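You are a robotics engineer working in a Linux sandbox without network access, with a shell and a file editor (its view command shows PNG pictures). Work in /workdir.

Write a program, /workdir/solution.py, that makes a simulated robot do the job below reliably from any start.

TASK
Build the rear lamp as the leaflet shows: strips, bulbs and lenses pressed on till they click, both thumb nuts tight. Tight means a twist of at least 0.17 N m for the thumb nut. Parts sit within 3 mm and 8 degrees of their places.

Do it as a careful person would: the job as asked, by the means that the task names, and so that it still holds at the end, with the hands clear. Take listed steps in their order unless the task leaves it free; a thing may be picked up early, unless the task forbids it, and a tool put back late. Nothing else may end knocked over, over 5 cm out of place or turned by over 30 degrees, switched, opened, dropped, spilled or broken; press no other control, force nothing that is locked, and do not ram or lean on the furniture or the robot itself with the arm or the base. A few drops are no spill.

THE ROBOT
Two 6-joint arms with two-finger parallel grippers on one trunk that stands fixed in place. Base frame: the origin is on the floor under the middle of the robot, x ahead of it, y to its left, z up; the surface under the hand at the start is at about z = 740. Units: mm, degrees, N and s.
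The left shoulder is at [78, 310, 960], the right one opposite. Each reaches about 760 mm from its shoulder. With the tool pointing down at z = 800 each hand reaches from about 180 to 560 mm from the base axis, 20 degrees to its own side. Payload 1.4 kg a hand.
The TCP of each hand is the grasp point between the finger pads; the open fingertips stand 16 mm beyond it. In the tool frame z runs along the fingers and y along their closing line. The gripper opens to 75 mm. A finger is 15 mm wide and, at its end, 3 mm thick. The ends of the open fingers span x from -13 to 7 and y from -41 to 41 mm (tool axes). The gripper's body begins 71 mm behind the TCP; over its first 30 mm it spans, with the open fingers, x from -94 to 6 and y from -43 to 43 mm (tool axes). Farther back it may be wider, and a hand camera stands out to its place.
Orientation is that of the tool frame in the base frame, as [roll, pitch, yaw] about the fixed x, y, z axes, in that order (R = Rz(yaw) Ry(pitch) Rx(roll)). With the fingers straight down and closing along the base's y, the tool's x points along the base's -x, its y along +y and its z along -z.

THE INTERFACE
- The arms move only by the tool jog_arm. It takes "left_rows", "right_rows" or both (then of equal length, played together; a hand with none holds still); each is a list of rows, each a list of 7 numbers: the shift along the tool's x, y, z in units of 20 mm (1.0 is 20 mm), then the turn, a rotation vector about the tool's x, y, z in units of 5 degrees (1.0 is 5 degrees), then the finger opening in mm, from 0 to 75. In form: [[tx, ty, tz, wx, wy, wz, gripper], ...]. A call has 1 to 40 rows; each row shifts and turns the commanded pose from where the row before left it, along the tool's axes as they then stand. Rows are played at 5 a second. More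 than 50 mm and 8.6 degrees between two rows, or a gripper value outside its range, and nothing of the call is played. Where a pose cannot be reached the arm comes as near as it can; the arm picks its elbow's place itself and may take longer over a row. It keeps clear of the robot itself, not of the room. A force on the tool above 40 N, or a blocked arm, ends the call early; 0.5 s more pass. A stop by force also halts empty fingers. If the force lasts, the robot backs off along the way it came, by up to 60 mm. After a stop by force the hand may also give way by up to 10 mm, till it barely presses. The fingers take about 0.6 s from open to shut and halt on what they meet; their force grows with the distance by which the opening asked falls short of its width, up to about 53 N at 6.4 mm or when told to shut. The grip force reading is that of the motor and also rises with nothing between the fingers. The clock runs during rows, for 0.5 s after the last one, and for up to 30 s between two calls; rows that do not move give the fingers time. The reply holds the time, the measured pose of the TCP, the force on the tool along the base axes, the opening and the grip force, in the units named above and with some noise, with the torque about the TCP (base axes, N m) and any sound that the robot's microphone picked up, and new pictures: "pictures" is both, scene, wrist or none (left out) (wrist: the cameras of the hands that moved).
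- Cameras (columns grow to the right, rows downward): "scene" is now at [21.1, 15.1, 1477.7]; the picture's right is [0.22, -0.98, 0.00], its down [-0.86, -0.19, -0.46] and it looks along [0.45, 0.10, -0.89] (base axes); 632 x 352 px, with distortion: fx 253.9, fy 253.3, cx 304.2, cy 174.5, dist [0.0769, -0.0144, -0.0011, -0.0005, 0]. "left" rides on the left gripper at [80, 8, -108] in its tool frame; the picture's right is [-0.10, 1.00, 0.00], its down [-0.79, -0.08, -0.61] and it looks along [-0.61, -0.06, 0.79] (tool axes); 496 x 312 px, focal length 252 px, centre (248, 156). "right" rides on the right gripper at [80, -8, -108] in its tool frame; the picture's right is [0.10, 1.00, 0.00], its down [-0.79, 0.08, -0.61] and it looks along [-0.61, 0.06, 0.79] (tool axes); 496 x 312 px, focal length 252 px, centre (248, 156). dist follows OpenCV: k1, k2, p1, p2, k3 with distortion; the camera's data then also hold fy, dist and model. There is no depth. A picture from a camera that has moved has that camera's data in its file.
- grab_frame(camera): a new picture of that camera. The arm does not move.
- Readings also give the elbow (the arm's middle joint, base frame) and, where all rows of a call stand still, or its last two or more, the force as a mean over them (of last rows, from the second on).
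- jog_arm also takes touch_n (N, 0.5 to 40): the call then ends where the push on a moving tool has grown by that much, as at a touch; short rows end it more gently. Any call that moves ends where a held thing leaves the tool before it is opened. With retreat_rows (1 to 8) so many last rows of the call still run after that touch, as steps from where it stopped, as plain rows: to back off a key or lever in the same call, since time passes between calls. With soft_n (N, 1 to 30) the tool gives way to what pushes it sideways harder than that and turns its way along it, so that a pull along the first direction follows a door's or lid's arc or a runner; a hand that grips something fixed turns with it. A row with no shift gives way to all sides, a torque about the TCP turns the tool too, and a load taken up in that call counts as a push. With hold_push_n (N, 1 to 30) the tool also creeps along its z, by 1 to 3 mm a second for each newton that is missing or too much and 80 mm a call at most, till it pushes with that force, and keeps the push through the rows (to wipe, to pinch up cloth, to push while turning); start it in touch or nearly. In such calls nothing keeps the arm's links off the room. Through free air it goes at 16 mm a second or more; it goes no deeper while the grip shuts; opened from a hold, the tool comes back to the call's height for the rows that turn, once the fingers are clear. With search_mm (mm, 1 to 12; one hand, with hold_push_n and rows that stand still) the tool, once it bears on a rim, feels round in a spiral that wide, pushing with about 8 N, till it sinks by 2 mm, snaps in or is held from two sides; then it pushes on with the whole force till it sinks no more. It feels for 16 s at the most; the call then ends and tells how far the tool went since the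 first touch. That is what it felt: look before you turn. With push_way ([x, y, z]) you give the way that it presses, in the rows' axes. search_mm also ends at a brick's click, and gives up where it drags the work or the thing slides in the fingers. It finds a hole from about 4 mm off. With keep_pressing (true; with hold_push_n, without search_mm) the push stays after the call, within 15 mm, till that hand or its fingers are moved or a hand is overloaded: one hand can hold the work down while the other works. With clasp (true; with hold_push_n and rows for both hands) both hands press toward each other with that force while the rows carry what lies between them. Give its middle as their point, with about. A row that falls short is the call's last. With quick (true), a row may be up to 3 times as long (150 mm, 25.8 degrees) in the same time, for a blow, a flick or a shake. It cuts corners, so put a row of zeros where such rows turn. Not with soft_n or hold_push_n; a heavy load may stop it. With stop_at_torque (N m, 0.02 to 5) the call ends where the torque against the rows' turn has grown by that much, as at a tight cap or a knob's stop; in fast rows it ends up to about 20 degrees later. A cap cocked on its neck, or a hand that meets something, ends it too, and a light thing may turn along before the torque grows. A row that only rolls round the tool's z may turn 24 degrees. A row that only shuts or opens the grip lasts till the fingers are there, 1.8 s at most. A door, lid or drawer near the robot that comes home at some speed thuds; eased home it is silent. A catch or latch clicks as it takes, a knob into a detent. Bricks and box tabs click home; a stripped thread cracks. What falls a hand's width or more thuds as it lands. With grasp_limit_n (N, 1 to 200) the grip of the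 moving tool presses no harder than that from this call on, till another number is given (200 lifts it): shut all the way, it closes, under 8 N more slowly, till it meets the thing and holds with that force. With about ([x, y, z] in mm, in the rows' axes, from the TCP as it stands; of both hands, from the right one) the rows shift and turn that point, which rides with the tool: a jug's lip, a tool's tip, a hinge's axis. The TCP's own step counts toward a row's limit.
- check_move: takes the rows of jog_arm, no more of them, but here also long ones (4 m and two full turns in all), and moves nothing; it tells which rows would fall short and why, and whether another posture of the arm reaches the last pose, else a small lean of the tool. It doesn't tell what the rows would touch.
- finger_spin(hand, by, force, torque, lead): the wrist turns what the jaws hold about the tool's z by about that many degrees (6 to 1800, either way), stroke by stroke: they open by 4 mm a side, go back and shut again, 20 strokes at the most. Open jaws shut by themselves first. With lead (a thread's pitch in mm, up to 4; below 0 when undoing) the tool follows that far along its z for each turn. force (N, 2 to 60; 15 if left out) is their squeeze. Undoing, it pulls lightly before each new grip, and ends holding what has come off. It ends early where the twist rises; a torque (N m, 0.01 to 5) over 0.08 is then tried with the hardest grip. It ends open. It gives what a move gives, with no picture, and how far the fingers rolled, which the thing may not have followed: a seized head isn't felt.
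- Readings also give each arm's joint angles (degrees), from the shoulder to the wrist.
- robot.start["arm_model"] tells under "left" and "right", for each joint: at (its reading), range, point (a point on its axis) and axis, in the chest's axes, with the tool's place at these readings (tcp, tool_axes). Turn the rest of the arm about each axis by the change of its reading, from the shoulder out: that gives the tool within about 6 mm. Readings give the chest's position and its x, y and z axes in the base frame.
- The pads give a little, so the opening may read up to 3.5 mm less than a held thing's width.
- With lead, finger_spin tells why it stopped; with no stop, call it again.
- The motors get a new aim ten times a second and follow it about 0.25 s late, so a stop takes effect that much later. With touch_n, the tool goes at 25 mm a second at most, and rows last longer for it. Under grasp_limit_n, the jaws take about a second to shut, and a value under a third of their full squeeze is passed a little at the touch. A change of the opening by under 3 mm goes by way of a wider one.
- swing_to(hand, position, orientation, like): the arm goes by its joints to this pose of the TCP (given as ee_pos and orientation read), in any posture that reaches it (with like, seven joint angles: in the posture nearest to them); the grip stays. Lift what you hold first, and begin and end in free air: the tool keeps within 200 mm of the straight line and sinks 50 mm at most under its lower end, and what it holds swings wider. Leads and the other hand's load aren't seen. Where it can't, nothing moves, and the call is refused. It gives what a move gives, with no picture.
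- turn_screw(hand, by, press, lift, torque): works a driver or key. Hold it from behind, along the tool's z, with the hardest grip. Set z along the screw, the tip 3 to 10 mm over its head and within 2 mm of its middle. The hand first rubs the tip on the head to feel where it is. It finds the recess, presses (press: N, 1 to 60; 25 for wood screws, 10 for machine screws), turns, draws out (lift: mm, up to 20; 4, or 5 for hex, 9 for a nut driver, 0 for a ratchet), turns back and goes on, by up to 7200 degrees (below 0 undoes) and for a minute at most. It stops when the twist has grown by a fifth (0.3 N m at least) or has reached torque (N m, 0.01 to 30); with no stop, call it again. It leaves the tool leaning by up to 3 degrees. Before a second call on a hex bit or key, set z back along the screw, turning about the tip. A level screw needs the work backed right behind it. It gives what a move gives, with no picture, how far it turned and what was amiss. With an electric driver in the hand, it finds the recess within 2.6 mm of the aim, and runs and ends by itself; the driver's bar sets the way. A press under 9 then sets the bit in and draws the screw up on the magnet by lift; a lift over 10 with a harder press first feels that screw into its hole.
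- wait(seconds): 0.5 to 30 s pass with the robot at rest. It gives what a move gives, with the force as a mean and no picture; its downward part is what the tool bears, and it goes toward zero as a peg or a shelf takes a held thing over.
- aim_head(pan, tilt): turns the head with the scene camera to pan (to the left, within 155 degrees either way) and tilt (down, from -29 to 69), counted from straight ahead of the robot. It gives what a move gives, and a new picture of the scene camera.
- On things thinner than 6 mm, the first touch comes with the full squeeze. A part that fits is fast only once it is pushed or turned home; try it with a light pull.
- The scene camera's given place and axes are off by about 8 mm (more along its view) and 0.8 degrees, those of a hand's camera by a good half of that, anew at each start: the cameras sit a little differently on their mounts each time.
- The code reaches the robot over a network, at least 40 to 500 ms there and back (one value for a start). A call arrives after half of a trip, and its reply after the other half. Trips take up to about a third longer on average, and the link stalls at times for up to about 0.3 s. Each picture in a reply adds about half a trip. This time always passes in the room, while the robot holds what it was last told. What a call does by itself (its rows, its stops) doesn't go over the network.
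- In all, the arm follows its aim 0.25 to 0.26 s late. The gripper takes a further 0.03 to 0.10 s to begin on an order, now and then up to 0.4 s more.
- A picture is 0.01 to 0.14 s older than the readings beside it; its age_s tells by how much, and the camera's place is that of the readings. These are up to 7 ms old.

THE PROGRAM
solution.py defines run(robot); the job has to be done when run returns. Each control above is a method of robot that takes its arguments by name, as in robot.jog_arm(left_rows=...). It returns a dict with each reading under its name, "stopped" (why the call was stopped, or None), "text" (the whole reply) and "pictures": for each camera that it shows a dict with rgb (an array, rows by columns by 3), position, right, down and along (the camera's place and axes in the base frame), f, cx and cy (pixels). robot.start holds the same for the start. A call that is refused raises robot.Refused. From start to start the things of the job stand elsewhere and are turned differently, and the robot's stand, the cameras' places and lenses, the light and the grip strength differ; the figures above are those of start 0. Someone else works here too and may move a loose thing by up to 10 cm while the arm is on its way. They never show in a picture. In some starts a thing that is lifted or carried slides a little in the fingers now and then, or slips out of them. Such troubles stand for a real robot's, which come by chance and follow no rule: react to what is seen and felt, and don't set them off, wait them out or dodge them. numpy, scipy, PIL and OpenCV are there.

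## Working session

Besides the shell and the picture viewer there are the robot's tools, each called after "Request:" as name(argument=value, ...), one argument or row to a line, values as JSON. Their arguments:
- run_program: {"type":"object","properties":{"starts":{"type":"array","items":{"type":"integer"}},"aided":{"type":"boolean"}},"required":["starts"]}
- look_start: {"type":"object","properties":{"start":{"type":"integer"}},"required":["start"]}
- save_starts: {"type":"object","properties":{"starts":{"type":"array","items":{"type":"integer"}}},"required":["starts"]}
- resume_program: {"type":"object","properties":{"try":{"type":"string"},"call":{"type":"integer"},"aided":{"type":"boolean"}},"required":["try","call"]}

Start 0 reads:
t: 0.0
left_ee_pos: [277.0, 444.5, 962.0]
left_orientation: [179.4, 0.0, -179.9]
left_force: [-0.8, 0.0, 0.7]
left_wrist_torque: [0.0, 0.0, 0.0]
left_opening: 75.0
left_grip_force: 0.1
left_joint angles: [-28.7, 5.6, 0.0, 102.8, 71.3, 90.5, -28.6]
left_elbow: [99.9, 321.9, 1223.0]
right_ee_pos: [361.1, -221.4, 962.3]
right_orientation: [179.8, 0.0, -179.9]
right_force: [0.4, 0.1, -0.6]
right_wrist_torque: [0.03, 0.03, 0.02]
right_opening: 75.0
right_grip_force: 0.0
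right_joint angles: [12.8, 18.0, 0.0, 87.7, 74.3, 89.8, 12.7]
right_elbow: [159.0, -277.1, 1211.0]
chest position: [-0.2, 0.0, 960.0]
chest axes: [[1.0, 0.0, 0.0], [0.0, 1.0, 0.0], [0.0, 0.0, 1.0]]
head pan, tilt: [12.6, 62.3]
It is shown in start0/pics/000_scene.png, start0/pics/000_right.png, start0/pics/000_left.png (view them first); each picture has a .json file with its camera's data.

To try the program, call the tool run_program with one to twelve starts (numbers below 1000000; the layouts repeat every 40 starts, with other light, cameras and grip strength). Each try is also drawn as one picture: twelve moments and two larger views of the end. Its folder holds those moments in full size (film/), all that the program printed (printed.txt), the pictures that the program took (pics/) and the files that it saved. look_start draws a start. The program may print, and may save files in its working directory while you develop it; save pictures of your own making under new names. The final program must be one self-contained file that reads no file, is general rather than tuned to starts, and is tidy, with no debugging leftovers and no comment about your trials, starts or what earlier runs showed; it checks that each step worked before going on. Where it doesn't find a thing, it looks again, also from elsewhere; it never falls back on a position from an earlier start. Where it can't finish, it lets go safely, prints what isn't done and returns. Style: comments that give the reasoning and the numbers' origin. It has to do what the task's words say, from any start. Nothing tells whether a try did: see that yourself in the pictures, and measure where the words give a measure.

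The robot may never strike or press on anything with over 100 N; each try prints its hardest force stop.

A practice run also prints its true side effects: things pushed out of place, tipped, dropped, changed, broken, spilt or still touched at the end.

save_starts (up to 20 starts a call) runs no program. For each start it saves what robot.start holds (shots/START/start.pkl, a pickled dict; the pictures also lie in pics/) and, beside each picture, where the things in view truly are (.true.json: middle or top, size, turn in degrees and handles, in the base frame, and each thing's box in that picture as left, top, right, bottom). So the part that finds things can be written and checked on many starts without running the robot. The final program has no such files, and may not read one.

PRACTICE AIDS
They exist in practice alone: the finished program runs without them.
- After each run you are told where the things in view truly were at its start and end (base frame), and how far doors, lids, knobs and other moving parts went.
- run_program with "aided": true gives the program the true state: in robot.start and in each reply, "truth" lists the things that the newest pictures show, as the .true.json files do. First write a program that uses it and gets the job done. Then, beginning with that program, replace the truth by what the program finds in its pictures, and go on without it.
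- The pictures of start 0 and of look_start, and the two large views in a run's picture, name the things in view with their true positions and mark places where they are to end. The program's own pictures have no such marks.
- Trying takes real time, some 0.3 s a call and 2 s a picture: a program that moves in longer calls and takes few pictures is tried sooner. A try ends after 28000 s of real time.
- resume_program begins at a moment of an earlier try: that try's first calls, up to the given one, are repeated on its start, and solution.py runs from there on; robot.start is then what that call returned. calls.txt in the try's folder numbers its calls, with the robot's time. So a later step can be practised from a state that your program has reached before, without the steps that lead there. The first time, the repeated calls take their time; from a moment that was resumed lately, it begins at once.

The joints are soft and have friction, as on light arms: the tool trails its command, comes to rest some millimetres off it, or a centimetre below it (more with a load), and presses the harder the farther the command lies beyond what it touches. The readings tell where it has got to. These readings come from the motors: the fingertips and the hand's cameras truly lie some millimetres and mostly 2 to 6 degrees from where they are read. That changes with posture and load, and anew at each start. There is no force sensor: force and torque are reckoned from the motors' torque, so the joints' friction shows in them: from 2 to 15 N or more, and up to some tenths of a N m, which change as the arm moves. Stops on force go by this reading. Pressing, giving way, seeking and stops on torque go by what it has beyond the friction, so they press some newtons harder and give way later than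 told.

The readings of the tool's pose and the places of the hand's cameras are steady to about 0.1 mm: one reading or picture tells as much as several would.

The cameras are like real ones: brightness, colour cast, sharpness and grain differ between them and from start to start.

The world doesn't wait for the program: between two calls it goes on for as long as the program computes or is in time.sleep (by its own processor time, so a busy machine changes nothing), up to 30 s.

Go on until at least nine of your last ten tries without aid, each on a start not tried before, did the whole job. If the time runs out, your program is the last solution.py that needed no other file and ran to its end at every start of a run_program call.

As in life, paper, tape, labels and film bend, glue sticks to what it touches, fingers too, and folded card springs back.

```bash
cd /workdir; ls -laR . | head -50; cat start0/pics/*.json; nproc; free -g; python3 -c "import cv2, scipy, numpy; print(cv2.__version__, scipy.__version__, numpy.__version__)"
```

```text
.:
total 16
drwxr-xr-x  4 agent agent 4096 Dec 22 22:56 .
drwxr-xr-x 22 root  root  4096 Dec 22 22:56 ..
drwxr-xr-x  2 agent agent 4096 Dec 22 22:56 pics
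drwxr-xr-x  3 agent agent 4096 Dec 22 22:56 start0

./pics:
total 8
drwxr-xr-x 2 agent agent 4096 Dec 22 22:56 .
drwxr-xr-x 4 agent agent 4096 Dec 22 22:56 ..

./start0:
total 12
drwxr-xr-x 3 agent agent 4096 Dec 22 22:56 .
drwxr-xr-x 4 agent agent 4096 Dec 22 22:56 ..
drwxr-xr-x 2 agent agent 4096 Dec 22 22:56 pics

./start0/pics:
total 696
drwxr-xr-x 2 agent agent   4096 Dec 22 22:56 .
drwxr-xr-x 3 agent agent   4096 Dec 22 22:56 ..
-rw-r--r-- 1 agent agent    197 Jan  1  1970 000_left.json
-rw-r--r-- 1 agent agent 187804 Jan  1  1970 000_left.png
-rw-r--r-- 1 agent agent    189 Jan  1  1970 000_right.json
-rw-r--r-- 1 agent agent 202987 Jan  1  1970 000_right.png
-rw-r--r-- 1 agent agent    274 Jan  1  1970 000_scene.json
-rw-r--r-- 1 agent agent 297905 Jan  1  1970 000_scene.png
{"position": [197.9, 451.3, 1070.1], "right": [0.0946, 0.9955, 0.0104], "down": [0.7864, -0.0811, 0.6125], "along": [0.6105, -0.0497, -0.7905], "f": 252.4, "cx": 248.0, "cy": 156.0, "age_s": 0.095}{"position": [281.7, -230.1, 1069.1], "right": [-0.1, 0.995, 0.0031], "down": [0.786, 0.077, 0.6134], "along": [0.61, 0.0638, -0.7898], "f": 252.4, "cx": 248.0, "cy": 156.0, "age_s": 0.099}{"position": [21.1, 15.1, 1477.7], "right": [0.2186, -0.9758, 0.0], "down": [-0.8641, -0.1935, -0.4647], "along": [0.4535, 0.1016, -0.8855], "f": 253.9, "cx": 304.2, "cy": 174.5, "fy": 253.3, "dist": [0.0769, -0.0144, -0.0011, -0.0005, 0], "model": "radial", "age_s": 0.088}2
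               total        used        free      shared  buff/cache   available
Mem:               3           0           3           0           0           3
Swap:              0           0           0
4.12.0 1.16.1 2.3.5
```

View /workdir/start0/pics/000_scene.png

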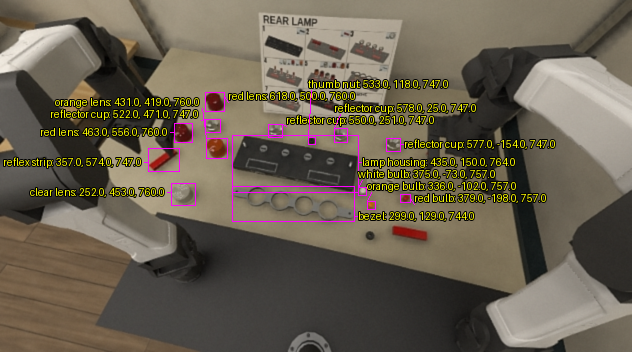

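View /workdir/start0/pics/000_right.png

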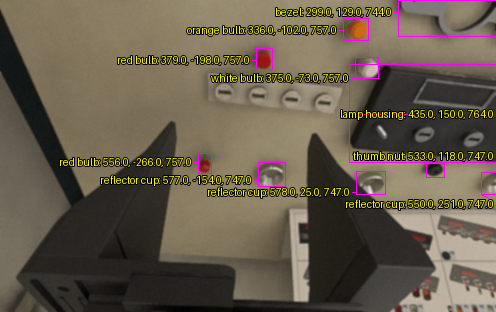

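View /workdir/start0/pics/000_left.png

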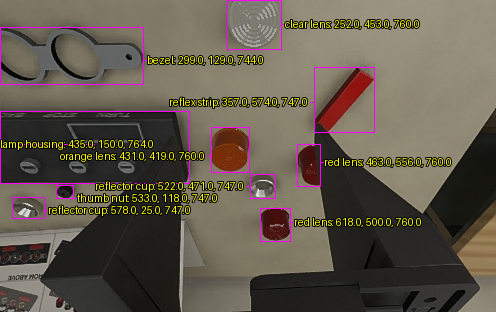

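Request:
save_starts(
  starts=[0,1,2,3,4,5,6,7,8,9,10,11,12,13,14,15,16,17,18,19],
)

```text
shots/0: start.pkl, pics/000_scene.true.json, pics/000_right.true.json, pics/000_left.true.json
shots/1: start.pkl, pics/000_scene.true.json, pics/000_right.true.json, pics/000_left.true.json
shots/2: start.pkl, pics/000_scene.true.json, pics/000_right.true.json, pics/000_left.true.json
shots/3: start.pkl, pics/000_scene.true.json, pics/000_right.true.json, pics/000_left.true.json
shots/4: start.pkl, pics/000_scene.true.json, pics/000_right.true.json, pics/000_left.true.json
shots/5: start.pkl, pics/000_scene.true.json, pics/000_right.true.json, pics/000_left.true.json
shots/6: start.pkl, pics/000_scene.true.json, pics/000_right.true.json, pics/000_left.true.json
shots/7: start.pkl, pics/000_scene.true.json, pics/000_right.true.json, pics/000_left.true.json
shots/8: start.pkl, pics/000_scene.true.json, pics/000_right.true.json, pics/000_left.true.json
shots/9: start.pkl, pics/000_scene.true.json, pics/000_right.true.json, pics/000_left.true.json
shots/10: start.pkl, pics/000_scene.true.json, pics/000_right.true.json, pics/000_left.true.json
shots/11: start.pkl, pics/000_scene.true.json, pics/000_right.true.json, pics/000_left.true.json
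shots/12: start.pkl, pics/000_scene.true.json, pics/000_right.true.json, pics/000_left.true.json
shots/13: start.pkl, pics/000_scene.true.json, pics/000_right.true.json, pics/000_left.true.json
shots/14: start.pkl, pics/000_scene.true.json, pics/000_right.true.json, pics/000_left.true.json
shots/15: start.pkl, pics/000_scene.true.json, pics/000_right.true.json, pics/000_left.true.json
shots/16: start.pkl, pics/000_scene.true.json, pics/000_right.true.json, pics/000_left.true.json
shots/17: start.pkl, pics/000_scene.true.json, pics/000_right.true.json, pics/000_left.true.json
shots/18: start.pkl, pics/000_scene.true.json, pics/000_right.true.json, pics/000_left.true.json
shots/19: start.pkl, pics/000_scene.true.json, pics/000_right.true.json, pics/000_left.true.json
```

Request:
look_start(
  start=1,
)

```text
t: 0.0
left_ee_pos: [287.8, 271.2, 962.2]
left_orientation: [179.9, 0.0, 179.9]
left_force: [-0.2, 0.9, -0.2]
left_wrist_torque: [-0.01, -0.04, 0.01]
left_opening: 75.0
left_grip_force: 0.1
left_joint angles: [6.1, 0.5, 0.0, 108.2, 71.3, 90.1, 6.0]
left_elbow: [81.9, 297.9, 1224.1]
right_ee_pos: [273.0, -13.7, 962.6]
right_orientation: [179.8, 0.0, -179.9]
right_force: [-1.1, -0.5, 0.3]
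right_wrist_torque: [0.0, 0.0, 0.01]
right_opening: 75.0
right_grip_force: 0.1
right_joint angles: [48.0, 25.1, 0.0, 77.8, 76.9, 89.8, 47.9]
right_elbow: [148.1, -201.9, 1199.1]
chest position: [0.1, 0.1, 960.0]
chest axes: [[1.0, 0.0, 0.0], [0.0, 1.0, 0.0], [0.0, 0.0, 1.0]]
head pan, tilt: [27.5, 65.2]
pictures: runs/002_start1/pics/000_scene.png, runs/002_start1/pics/000_right.png, runs/002_start1/pics/000_left.png
```

```bash
cd /workdir; ls -R shots/0 runs; cat shots/0/pics/*.true.json; python3 -c "
import pickle
s=pickle.load(open('shots/0/start.pkl','rb'))
for k,v in s.items():
    if k=='pictures':
        for c,p in v.items(): print(c,{a:(b if a!='rgb' else b.shape) for a,b in p.items()})
    else: print(k,':',v)
"
```

```text
runs:
002_start1

runs/002_start1:
pics

runs/002_start1/pics:
000_left.json
000_left.png
000_right.json
000_right.png
000_scene.json
000_scene.png

shots/0:
pics
start.pkl

shots/0/pics:
000_left.json
000_left.png
000_left.true.json
000_right.json
000_right.png
000_right.true.json
000_scene.json
000_scene.png
000_scene.true.json
{"time_s": 0.0, "things": [{"name": "lamp housing", "centre": [435.0, 150.0, 764.0], "size": [390.0, 124.0, 49.0], "yaw": -90.0, "tilt": 0, "foot_top_z": [740.0, 789.0], "box": [0, 111, 189, 183]}, {"name": "reflector cup", "centre": [550.0, 251.0, 747.0], "size": [43.0, 43.0, 15.0], "yaw": -39.0, "tilt": 0, "foot_top_z": [740.0, 755.0]}, {"name": "reflector cup", "centre": [522.0, 471.0, 747.0], "size": [43.0, 43.0, 15.0], "yaw": 138.0, "tilt": 0, "foot_top_z": [740.0, 755.0], "box": [250, 174, 275, 198]}, {"name": "reflector cup", "centre": [577.0, -154.0, 747.0], "size": [43.0, 43.0, 15.0], "yaw": -86.0, "tilt": 0, "foot_top_z": [740.0, 755.0]}, {"name": "reflector cup", "centre": [578.0, 25.0, 747.0], "size":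 [43.0, 43.0, 15.0], "yaw": 146.0, "tilt": 0, "foot_top_z": [740.0, 755.0], "box": [12, 197, 44, 218]}, {"name": "bezel", "centre": [299.0, 129.0, 744.0], "size": [376.0, 63.0, 9.0], "yaw": 91.0, "tilt": 0, "foot_top_z": [740.0, 749.0], "box": [0, 27, 143, 84]}, {"name": "orange bulb", "centre": [336.0, -102.0, 757.0], "size": [18.0, 18.0, 34.0], "yaw": 132.0, "tilt": 0, "foot_top_z": [740.0, 774.0]}, {"name": "orange lens", "centre": [431.0, 419.0, 760.0], "size": [57.0, 57.0, 40.0], "yaw": -159.0, "tilt": 0, "foot_top_z": [740.0, 780.0], "box": [211, 127, 249, 172]}, {"name": "red bulb", "centre": [556.0, -266.0, 757.0], "size": [18.0, 18.0, 34.0], "yaw": -157.0, "tilt": 0, "foot_top_z": [740.0, 774.0]}, {"name": "red lens", "centre": [618.0, 500.0, 760.0], "size": [57.0, 57.0, 40.0], "yaw": -163.0, "tilt": 0, "foot_top_z": [740.0, 780.0], "box": [260, 208, 290, 241]}, {"name": "white bulb", "centre": [375.0, -73.0, 757.0], "size": [18.0, 18.0, 34.0], "yaw": 111.0, "tilt": 0, "foot_top_z": [740.0, 774.0]}, {"name": "clear lens", "centre": [252.0, 453.0, 760.0], "size": [57.0, 57.0, 40.0], "yaw": 125.0, "tilt": 0, "foot_top_z": [740.0, 780.0], "box": [227, 0, 281, 49]}, {"name": "red bulb", "centre": [379.0, -198.0, 757.0], "size": [18.0, 18.0, 34.0], "yaw": -54.0, "tilt": 0, "foot_top_z": [740.0, 774.0]}, {"name": "red lens", "centre": [463.0, 556.0, 760.0], "size": [57.0, 57.0, 40.0], "yaw": 178.0, "tilt": 0, "foot_top_z": [740.0, 780.0], "box": [297, 144, 320, 186]}, {"name": "thumb nut", "centre": [533.0, 118.0, 747.0], "size": [23.0, 23.0, 15.0], "yaw": 91.0, "tilt": 0, "foot_top_z": [740.0, 755.0], "box": [56, 185, 73, 198]}, {"name": "reflex strip", "centre": [357.0, 574.0, 747.0], "size": [90.0, 24.0, 14.0], "yaw": 152.0, "tilt": 0, "foot_top_z": [740.0, 754.0],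 "box": [314, 67, 374, 132]}]}{"time_s": 0.0, "things": [{"name": "lamp housing", "centre": [435.0, 150.0, 764.0], "size": [390.0, 124.0, 49.0], "yaw": -90.0, "tilt": 0, "foot_top_z": [740.0, 789.0], "box": [349, 64, 496, 162]}, {"name": "reflector cup", "centre": [550.0, 251.0, 747.0], "size": [43.0, 43.0, 15.0], "yaw": -39.0, "tilt": 0, "foot_top_z": [740.0, 755.0], "box": [481, 172, 496, 194]}, {"name": "reflector cup", "centre": [522.0, 471.0, 747.0], "size": [43.0, 43.0, 15.0], "yaw": 138.0, "tilt": 0, "foot_top_z": [740.0, 755.0]}, {"name": "reflector cup", "centre": [577.0, -154.0, 747.0], "size": [43.0, 43.0, 15.0], "yaw": -86.0, "tilt": 0, "foot_top_z": [740.0, 755.0], "box": [258, 162, 285, 186]}, {"name": "reflector cup", "centre": [578.0, 25.0, 747.0], "size": [43.0, 43.0, 15.0], "yaw": 146.0, "tilt": 0, "foot_top_z": [740.0, 755.0], "box": [356, 171, 385, 194]}, {"name": "bezel", "centre": [299.0, 129.0, 744.0], "size": [376.0, 63.0, 9.0], "yaw": 91.0, "tilt": 0, "foot_top_z": [740.0, 749.0], "box": [398, 0, 496, 36]}, {"name": "orange bulb", "centre": [336.0, -102.0, 757.0], "size": [18.0, 18.0, 34.0], "yaw": 132.0, "tilt": 0, "foot_top_z": [740.0, 774.0], "box": [343, 18, 368, 40]}, {"name": "orange lens", "centre": [431.0, 419.0, 760.0], "size": [57.0, 57.0, 40.0], "yaw": -159.0, "tilt": 0, "foot_top_z": [740.0, 780.0]}, {"name": "red bulb", "centre": [556.0, -266.0, 757.0], "size": [18.0, 18.0, 34.0], "yaw": -157.0, "tilt": 0, "foot_top_z": [740.0, 774.0], "box": [198, 153, 211, 173]}, {"name": "red lens", "centre": [618.0, 500.0, 760.0], "size": [57.0, 57.0, 40.0], "yaw": -163.0, "tilt": 0, "foot_top_z": [740.0, 780.0]}, {"name": "white bulb", "centre": [375.0, -73.0, 757.0], "size": [18.0, 18.0, 34.0], "yaw": 111.0, "tilt": 0, "foot_top_z": [740.0, 774.0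], "box": [355, 57, 378, 78]}, {"name": "clear lens", "centre": [252.0, 453.0, 760.0], "size": [57.0, 57.0, 40.0], "yaw": 125.0, "tilt": 0, "foot_top_z": [740.0, 780.0]}, {"name": "red bulb", "centre": [379.0, -198.0, 757.0], "size": [18.0, 18.0, 34.0], "yaw": -54.0, "tilt": 0, "foot_top_z": [740.0, 774.0], "box": [256, 48, 272, 69]}, {"name": "red lens", "centre": [463.0, 556.0, 760.0], "size": [57.0, 57.0, 40.0], "yaw": 178.0, "tilt": 0, "foot_top_z": [740.0, 780.0]}, {"name": "thumb nut", "centre": [533.0, 118.0, 747.0], "size": [23.0, 23.0, 15.0], "yaw": 91.0, "tilt": 0, "foot_top_z": [740.0, 755.0], "box": [426, 163, 444, 177]}, {"name": "reflex strip", "centre": [357.0, 574.0, 747.0], "size": [90.0, 24.0, 14.0], "yaw": 152.0, "tilt": 0, "foot_top_z": [740.0, 754.0]}]}{"time_s": 0.0, "things": [{"name": "lamp housing", "centre": [435.0, 150.0, 764.0], "size": [390.0, 124.0, 49.0], "yaw": -90.0, "tilt": 0, "foot_top_z": [740.0, 789.0], "box": [232, 135, 358, 192]}, {"name": "reflector cup", "centre": [550.0, 251.0, 747.0], "size": [43.0, 43.0, 15.0], "yaw": -39.0, "tilt": 0, "foot_top_z": [740.0, 755.0], "box": [268, 124, 282, 137]}, {"name": "reflector cup", "centre": [522.0, 471.0, 747.0], "size": [43.0, 43.0, 15.0], "yaw": 138.0, "tilt": 0, "foot_top_z": [740.0, 755.0], "box": [205, 119, 220, 132]}, {"name": "reflector cup", "centre": [577.0, -154.0, 747.0], "size": [43.0, 43.0, 15.0], "yaw": -86.0, "tilt": 0, "foot_top_z": [740.0, 755.0], "box": [386, 138, 400, 151]}, {"name": "reflector cup", "centre": [578.0, 25.0, 747.0], "size": [43.0, 43.0, 15.0], "yaw": 146.0, "tilt": 0, "foot_top_z": [740.0, 755.0], "box": [334, 128, 347, 142]}, {"name": "bezel", "centre": [299.0, 129.0, 744.0], "size": [376.0, 63.0, 9.0], "yaw": 91.0, "tilt": 0, "foot_top_z": [740.0, 749.0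], "box": [232, 186, 354, 221]}, {"name": "orange bulb", "centre": [336.0, -102.0, 757.0], "size": [18.0, 18.0, 34.0], "yaw": 132.0, "tilt": 0, "foot_top_z": [740.0, 774.0], "box": [367, 201, 375, 209]}, {"name": "orange lens", "centre": [431.0, 419.0, 760.0], "size": [57.0, 57.0, 40.0], "yaw": -159.0, "tilt": 0, "foot_top_z": [740.0, 780.0], "box": [206, 138, 227, 158]}, {"name": "red bulb", "centre": [556.0, -266.0, 757.0], "size": [18.0, 18.0, 34.0], "yaw": -157.0, "tilt": 0, "foot_top_z": [740.0, 774.0]}, {"name": "red lens", "centre": [618.0, 500.0, 760.0], "size": [57.0, 57.0, 40.0], "yaw": -163.0, "tilt": 0, "foot_top_z": [740.0, 780.0], "box": [205, 92, 224, 111]}, {"name": "white bulb", "centre": [375.0, -73.0, 757.0], "size": [18.0, 18.0, 34.0], "yaw": 111.0, "tilt": 0, "foot_top_z": [740.0, 774.0], "box": [358, 187, 366, 195]}, {"name": "clear lens", "centre": [252.0, 453.0, 760.0], "size": [57.0, 57.0, 40.0], "yaw": 125.0, "tilt": 0, "foot_top_z": [740.0, 780.0], "box": [171, 183, 195, 205]}, {"name": "red bulb", "centre": [379.0, -198.0, 757.0], "size": [18.0, 18.0, 34.0], "yaw": -54.0, "tilt": 0, "foot_top_z": [740.0, 774.0], "box": [400, 194, 410, 202]}, {"name": "red lens", "centre": [463.0, 556.0, 760.0], "size": [57.0, 57.0, 40.0], "yaw": 178.0, "tilt": 0, "foot_top_z": [740.0, 780.0], "box": [174, 123, 192, 142]}, {"name": "thumb nut", "centre": [533.0, 118.0, 747.0], "size": [23.0, 23.0, 15.0], "yaw": 91.0, "tilt": 0, "foot_top_z": [740.0, 755.0], "box": [308, 137, 315, 144]}, {"name": "reflex strip", "centre": [357.0, 574.0, 747.0], "size": [90.0, 24.0, 14.0], "yaw": 152.0, "tilt": 0, "foot_top_z": [740.0, 754.0], "box": [148, 148, 179, 171]}]}stopped : None
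text : t: 0.0
left_ee_pos: [277.0, 444.5, 962.0]
left_orientation: [179.4, 0.0, -179.9]
left_force: [-0.8, 0.0, 0.7]
left_wrist_torque: [0.0, 0.0, 0.0]
left_opening: 75.0
left_grip_force: 0.1
left_joint angles: [-28.7, 5.6, 0.0, 102.8, 71.3, 90.5, -28.6]
left_elbow: [99.9, 321.9, 1223.0]
right_ee_pos: [361.1, -221.4, 962.3]
right_orientation: [179.8, 0.0, -179.9]
right_force: [0.4, 0.1, -0.6]
right_wrist_torque: [0.03, 0.03, 0.02]
right_opening: 75.0
right_grip_force: 0.0
right_joint angles: [12.8, 18.0, 0.0, 87.7, 74.3, 89.8, 12.7]
right_elbow: [159.0, -277.1, 1211.0]
chest position: [-0.2, 0.0, 960.0]
chest axes: [[1.0, 0.0, 0.0], [0.0, 1.0, 0.0], [0.0, 0.0, 1.0]]
head pan, tilt: [12.6, 62.3]
t : 0.0
left_ee_pos : [277.0, 444.5, 962.0]
left_orientation : [179.4, 0.0, -179.9]
left_force : [-0.8, 0.0, 0.7]
left_wrist_torque : [0.0, 0.0, 0.0]
left_opening : 75.0
left_grip_force : 0.1
left_joint angles : [-28.7, 5.6, 0.0, 102.8, 71.3, 90.5, -28.6]
left_elbow : [99.9, 321.9, 1223.0]
right_ee_pos : [361.1, -221.4, 962.3]
right_orientation : [179.8, 0.0, -179.9]
right_force : [0.4, 0.1, -0.6]
right_wrist_torque : [0.03, 0.03, 0.02]
right_opening : 75.0
right_grip_force : 0.0
right_joint angles : [12.8, 18.0, 0.0, 87.7, 74.3, 89.8, 12.7]
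right_elbow : [159.0, -277.1, 1211.0]
chest position : [-0.2, 0.0, 960.0]
chest axes : [[1.0, 0.0, 0.0], [0.0, 1.0, 0.0], [0.0, 0.0, 1.0]]
head pan, tilt : [12.6, 62.3]
scene {'position': array([  21.1,   15.1, 1477.7]), 'right': array([ 0.2186, -0.9758,  0.    ]), 'down': array([-0.8641, -0.1935, -0.4647]), 'along': array([ 0.4535,  0.1016, -0.8855]), 'f': 253.9, 'cx': 304.2, 'cy': 174.5, 'fy': 253.3, 'dist': array([ 0.0769, -0.0144, -0.0011, -0.0005,  0.    ]), 'model': 'radial', 'age_s': 0.088, 'rgb': (352, 632, 3)}
right {'position': array([ 281.7, -230.1, 1069.1]), 'right': array([-0.1   ,  0.995 ,  0.0031]), 'down': array([0.786 , 0.077 , 0.6134]), 'along': array([ 0.61  ,  0.0638, -0.7898]), 'f': 252.4, 'cx': 248.0, 'cy': 156.0, 'age_s': 0.099, 'rgb': (312, 496, 3)}
left {'position': array([ 197.9,  451.3, 1070.1]), 'right': array([0.0946, 0.9955, 0.0104]), 'down': array([ 0.7864, -0.0811,  0.6125]), 'along': array([ 0.6105, -0.0497, -0.7905]), 'f': 252.4, 'cx': 248.0, 'cy': 156.0, 'age_s': 0.095, 'rgb': (312, 496, 3)}
arm_model : {'left': {'at': [-28.75, 5.57, 0.0, 102.79, 71.33, 90.48, -28.62], 'range': [[-148.0, 173.0], [-88.0, 118.0], [0.0, 0.0], [2.0, 175.0], [-88.0, 88.0], [2.0, 178.0], [-118.0, 118.0]], 'point': [[60.0, 300.0, -40.9], [77.5, 309.6, 0.0], [77.5, 309.6, 0.0], [100.0, 321.9, 262.8], [320.5, 442.9, 242.5], [355.4, 462.1, 168.7], [320.8, 443.4, 133.2]], 'axis': [[0.0, 0.0, -1.0], [-0.4809, 0.8768, 0.0], [0.0, 0.0, 0.0], [-0.4809, 0.8768, 0.0], [-0.4809, 0.8768, 0.0], [0.8767, 0.4809, 0.0054], [-0.0007, -0.0099, 1.0]], 'slides': [False, False, False, False, False, False, False], 'tcp': [276.9, 444.6, 2.2], 'tool_axes': [[-1.0, -0.0022, -0.0007], [-0.0022, 1.0, 0.0099], [0.0007, 0.0099, -1.0]]}, 'right': {'at': [12.79, 18.0, 0.0, 87.67, 74.28, 89.85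, 12.66], 'range': [[-148.0, 173.0], [-88.0, 118.0], [0.0, 0.0], [2.0, 175.0], [-88.0, 88.0], [2.0, 178.0], [-118.0, 118.0]], 'point': [[60.0, -300.0, -40.9], [79.5, -295.5, 0.0], [79.5, -295.5, 0.0], [159.1, -277.5, 251.1], [404.9, -221.7, 242.7], [443.5, -213.0, 168.7], [405.0, -221.6, 133.4]], 'axis': [[0.0, 0.0, 1.0], [-0.2213, 0.9752, 0.0], [0.0, 0.0, 0.0], [-0.2213, 0.9752, 0.0], [-0.2213, 0.9752, 0.0], [-0.9752, -0.2213, -0.0009], [0.0003, 0.0028, -1.0]], 'slides': [False, False, False, False, False, False, False], 'tcp': [361.0, -221.3, 2.4], 'tool_axes': [[-1.0, -0.0022, -0.0003], [-0.0022, 1.0, 0.0028], [0.0003, 0.0028, -1.0]]}}
```

View /workdir/runs/002_start1/pics/000_scene.png

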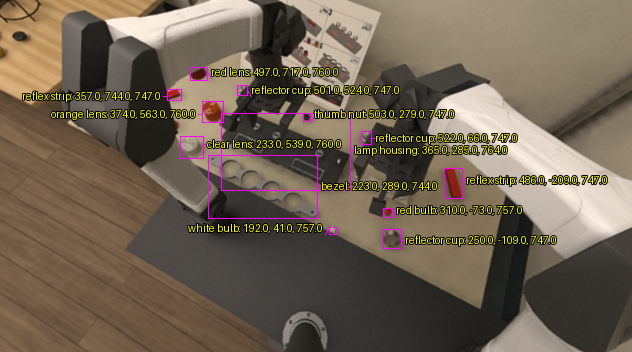

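Request:
save_starts(
  starts=[20,21,22,23,24,25,26,27,28,29,30,31,32,33,34,35,36,37,38,39],
)

```text
shots/20: start.pkl, pics/000_scene.true.json, pics/000_right.true.json, pics/000_left.true.json
shots/21: start.pkl, pics/000_scene.true.json, pics/000_right.true.json, pics/000_left.true.json
shots/22: start.pkl, pics/000_scene.true.json, pics/000_right.true.json, pics/000_left.true.json
shots/23: start.pkl, pics/000_scene.true.json, pics/000_right.true.json, pics/000_left.true.json
shots/24: start.pkl, pics/000_scene.true.json, pics/000_right.true.json, pics/000_left.true.json
shots/25: start.pkl, pics/000_scene.true.json, pics/000_right.true.json, pics/000_left.true.json
shots/26: start.pkl, pics/000_scene.true.json, pics/000_right.true.json, pics/000_left.true.json
shots/27: start.pkl, pics/000_scene.true.json, pics/000_right.true.json, pics/000_left.true.json
shots/28: start.pkl, pics/000_scene.true.json, pics/000_right.true.json, pics/000_left.true.json
shots/29: start.pkl, pics/000_scene.true.json, pics/000_right.true.json, pics/000_left.true.json
shots/30: start.pkl, pics/000_scene.true.json, pics/000_right.true.json, pics/000_left.true.json
shots/31: start.pkl, pics/000_scene.true.json, pics/000_right.true.json, pics/000_left.true.json
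shots/32: start.pkl, pics/000_scene.true.json, pics/000_right.true.json, pics/000_left.true.json
shots/33: start.pkl, pics/000_scene.true.json, pics/000_right.true.json, pics/000_left.true.json
shots/34: start.pkl, pics/000_scene.true.json, pics/000_right.true.json, pics/000_left.true.json
shots/35: start.pkl, pics/000_scene.true.json, pics/000_right.true.json, pics/000_left.true.json
shots/36: start.pkl, pics/000_scene.true.json, pics/000_right.true.json, pics/000_left.true.json
shots/37: start.pkl, pics/000_scene.true.json, pics/000_right.true.json, pics/000_left.true.json
shots/38: start.pkl, pics/000_scene.true.json, pics/000_right.true.json, pics/000_left.true.json
shots/39: start.pkl, pics/000_scene.true.json, pics/000_right.true.json, pics/000_left.true.json
```

```bash
cd /workdir; ls; cat > /workdir/lay.py <<'E'
import json,glob,collections
for s in range(40):
    T={}
    for f in glob.glob(f'shots/{s}/pics/*.true.json'):
        for t in json.load(open(f))['things']:
            T[(t['name'],tuple(t['centre']))]=t
    h=[t for t in T.values() if t['name']=='lamp housing']
    b=[t for t in T.values() if t['name']=='bezel']
    print(s,len(T),[(t['centre'],t['yaw'],t['size']) for t in h],[(t['centre'],t['yaw'],t['size']) for t in b], sorted(set(t['name'] for t in T.values())-{'lamp housing','bezel','reflector cup','orange bulb','orange lens','red bulb','red lens','white bulb','clear lens','thumb nut','reflex strip'}))
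E
python3 lay.py
```

```text
pics
runs
shots
start0
0 16 [([435.0, 150.0, 764.0], -90.0, [390.0, 124.0, 49.0])] [([299.0, 129.0, 744.0], 91.0, [376.0, 63.0, 9.0])] []
1 16 [([365.0, 285.0, 764.0], -89.0, [390.0, 124.0, 49.0])] [([223.0, 289.0, 744.0], -92.0, [376.0, 63.0, 9.0])] []
2 16 [([450.0, 305.0, 764.0], -90.0, [390.0, 124.0, 49.0])] [([315.0, 278.0, 744.0], -94.0, [376.0, 63.0, 9.0])] []
3 16 [([529.0, 200.0, 764.0], 91.0, [390.0, 124.0, 49.0])] [([315.0, 179.0, 744.0], -86.0, [376.0, 63.0, 9.0])] []
4 16 [([385.0, 250.0, 764.0], -90.0, [390.0, 124.0, 49.0])] [([230.0, 224.0, 744.0], -87.0, [376.0, 63.0, 9.0])] []
5 16 [([365.0, 282.0, 764.0], -95.0, [390.0, 124.0, 49.0])] [([223.0, 297.0, 744.0], -95.0, [376.0, 63.0, 9.0])] []
6 16 [([519.0, 296.0, 764.0], 85.0, [390.0, 124.0, 49.0])] [([349.0, 304.0, 744.0], -101.0, [376.0, 63.0, 9.0])] []
7 16 [([480.0, 225.0, 764.0], -95.0, [390.0, 124.0, 49.0])] [([297.0, 245.0, 744.0], -87.0, [376.0, 63.0, 9.0])] []
8 16 [([473.0, 116.0, 764.0], -93.0, [390.0, 124.0, 49.0])] [([341.0, 103.0, 744.0], -91.0, [376.0, 63.0, 9.0])] []
9 16 [([415.0, 167.0, 764.0], -92.0, [390.0, 124.0, 49.0])] [([258.0, 180.0, 744.0], -91.0, [376.0, 63.0, 9.0])] []
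10 16 [([433.0, 223.0, 764.0], -90.0, [390.0, 124.0, 49.0])] [([274.0, 206.0, 744.0], -94.0, [376.0, 63.0, 9.0])] []
11 16 [([385.0, 250.0, 764.0], -90.0, [390.0, 124.0, 49.0])] [([249.0, 162.0, 744.0], -86.0, [376.0, 63.0, 9.0])] []
12 16 [([420.0, 288.0, 764.0], -92.0, [390.0, 124.0, 49.0])] [([273.0, 359.0, 744.0], 86.0, [376.0, 63.0, 9.0])] []
13 16 [([488.0, 105.0, 764.0], 87.0, [390.0, 124.0, 49.0])] [([322.0, 130.0, 744.0], -98.0, [376.0, 63.0, 9.0])] []
14 16 [([385.0, 150.0, 764.0], -90.0, [390.0, 124.0, 49.0])] [([266.0, 135.0, 744.0], -93.0, [376.0, 63.0, 9.0])] []
15 16 [([501.0, 94.0, 764.0], -84.0, [390.0, 124.0, 49.0])] [([326.0, 87.0, 744.0], -97.0, [376.0, 63.0, 9.0])] []
16 16 [([485.0, 150.0, 764.0], -90.0, [390.0, 124.0, 49.0])] [([318.0, 187.0, 744.0], -79.0, [376.0, 63.0, 9.0])] []
17 16 [([381.0, 243.0, 764.0], -88.0, [390.0, 124.0, 49.0])] [([240.0, 250.0, 744.0], -90.0, [376.0, 63.0, 9.0])] []
18 16 [([432.0, 188.0, 764.0], -88.0, [390.0, 124.0, 49.0])] [([290.0, 200.0, 744.0], -90.0, [376.0, 63.0, 9.0])] []
19 16 [([485.0, 100.0, 764.0], -90.0, [390.0, 124.0, 49.0])] [([311.0, 131.0, 744.0], -96.0, [376.0, 63.0, 9.0])] []
20 16 [([378.0, 191.0, 764.0], -93.0, [390.0, 124.0, 49.0])] [([257.0, 206.0, 744.0], -90.0, [376.0, 63.0, 9.0])] []
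21 16 [([420.0, 253.0, 764.0], -84.0, [390.0, 124.0, 49.0])] [([254.0, 264.0, 744.0], -90.0, [376.0, 63.0, 9.0])] []
22 16 [([475.0, 131.0, 764.0], -91.0, [390.0, 124.0, 49.0])] [([294.0, 108.0, 744.0], -93.0, [376.0, 63.0, 9.0])] []
23 16 [([424.0, 159.0, 764.0], -92.0, [390.0, 124.0, 49.0])] [([300.0, 160.0, 744.0], -89.0, [376.0, 63.0, 9.0])] []
24 16 [([407.0, 140.0, 764.0], -92.0, [390.0, 124.0, 49.0])] [([290.0, 150.0, 744.0], -90.0, [376.0, 63.0, 9.0])] []
25 16 [([502.0, 288.0, 764.0], -91.0, [390.0, 124.0, 49.0])] [([320.0, 312.0, 744.0], -86.0, [376.0, 63.0, 9.0])] []
26 16 [([454.0, 122.0, 764.0], -96.0, [390.0, 124.0, 49.0])] [([223.0, 131.0, 744.0], -91.0, [376.0, 63.0, 9.0])] []
27 16 [([385.0, 150.0, 764.0], -90.0, [390.0, 124.0, 49.0])] [([200.0, 154.0, 744.0], -87.0, [376.0, 63.0, 9.0])] []
28 16 [([272.0, 484.0, 764.0], -45.0, [390.0, 124.0, 49.0])] [([161.0, 378.0, 744.0], -47.0, [376.0, 63.0, 9.0])] []
29 16 [([406.0, 139.0, 764.0], -89.0, [390.0, 124.0, 49.0])] [([261.0, 178.0, 744.0], -88.0, [376.0, 63.0, 9.0])] []
30 16 [([372.0, 146.0, 764.0], -92.0, [390.0, 124.0, 49.0])] [([240.0, 150.0, 744.0], -90.0, [376.0, 63.0, 9.0])] []
31 16 [([429.0, 220.0, 764.0], -86.0, [390.0, 124.0, 49.0])] [([304.0, 199.0, 744.0], -90.0, [376.0, 63.0, 9.0])] []
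32 16 [([404.0, 151.0, 764.0], -89.0, [390.0, 124.0, 49.0])] [([267.0, 186.0, 744.0], -88.0, [376.0, 63.0, 9.0])] []
33 16 [([431.0, 276.0, 764.0], -89.0, [390.0, 124.0, 49.0])] [([301.0, 284.0, 744.0], -88.0, [376.0, 63.0, 9.0])] []
34 16 [([465.0, 250.0, 764.0], -89.0, [390.0, 124.0, 49.0])] [([320.0, 290.0, 744.0], -93.0, [376.0, 63.0, 9.0])] []
35 16 [([362.0, 158.0, 764.0], -92.0, [390.0, 124.0, 49.0])] [([217.0, 144.0, 744.0], -90.0, [376.0, 63.0, 9.0])] []
36 16 [([461.0, 247.0, 764.0], -92.0, [390.0, 124.0, 49.0])] [([315.0, 269.0, 744.0], -82.0, [376.0, 63.0, 9.0])] []
37 16 [([431.0, 194.0, 764.0], -91.0, [390.0, 124.0, 49.0])] [([301.0, 203.0, 744.0], -92.0, [376.0, 63.0, 9.0])] []
38 16 [([436.0, 186.0, 764.0], -89.0, [390.0, 124.0, 49.0])] [([270.0, 176.0, 744.0], -85.0, [376.0, 63.0, 9.0])] []
39 16 [([435.0, 250.0, 764.0], -90.0, [390.0, 124.0, 49.0])] [([561.0, 237.0, 744.0], 87.0, [376.0, 63.0, 9.0])] []
```

```bash
cd /workdir; mkdir -p v; python3 -c "
import cv2,numpy as np,pickle
for k in range(0,40,8):
    ims=[pickle.load(open(f'shots/{s}/start.pkl','rb'))['pictures']['scene']['rgb'][...,::-1].copy() for s in range(k,k+8)]
    for i,im in enumerate(ims): cv2.putText(im,str(k+i),(5,20),0,0.7,(0,255,255),2)
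    cv2.imwrite(f'v/sc{k}.png',np.vstack([np.hstack(ims[i:i+2]) for i in range(0,8,2)]))
im=pickle.load(open(f'shots/0/start.pkl','rb'))['pictures']['scene']['rgb'][...,::-1]
cv2.imwrite('v/s0.png',cv2.resize(im[0:260,130:470],None,fx=4,fy=4,interpolation=cv2.INTER_CUBIC))
"
```

```text
(no output)
```

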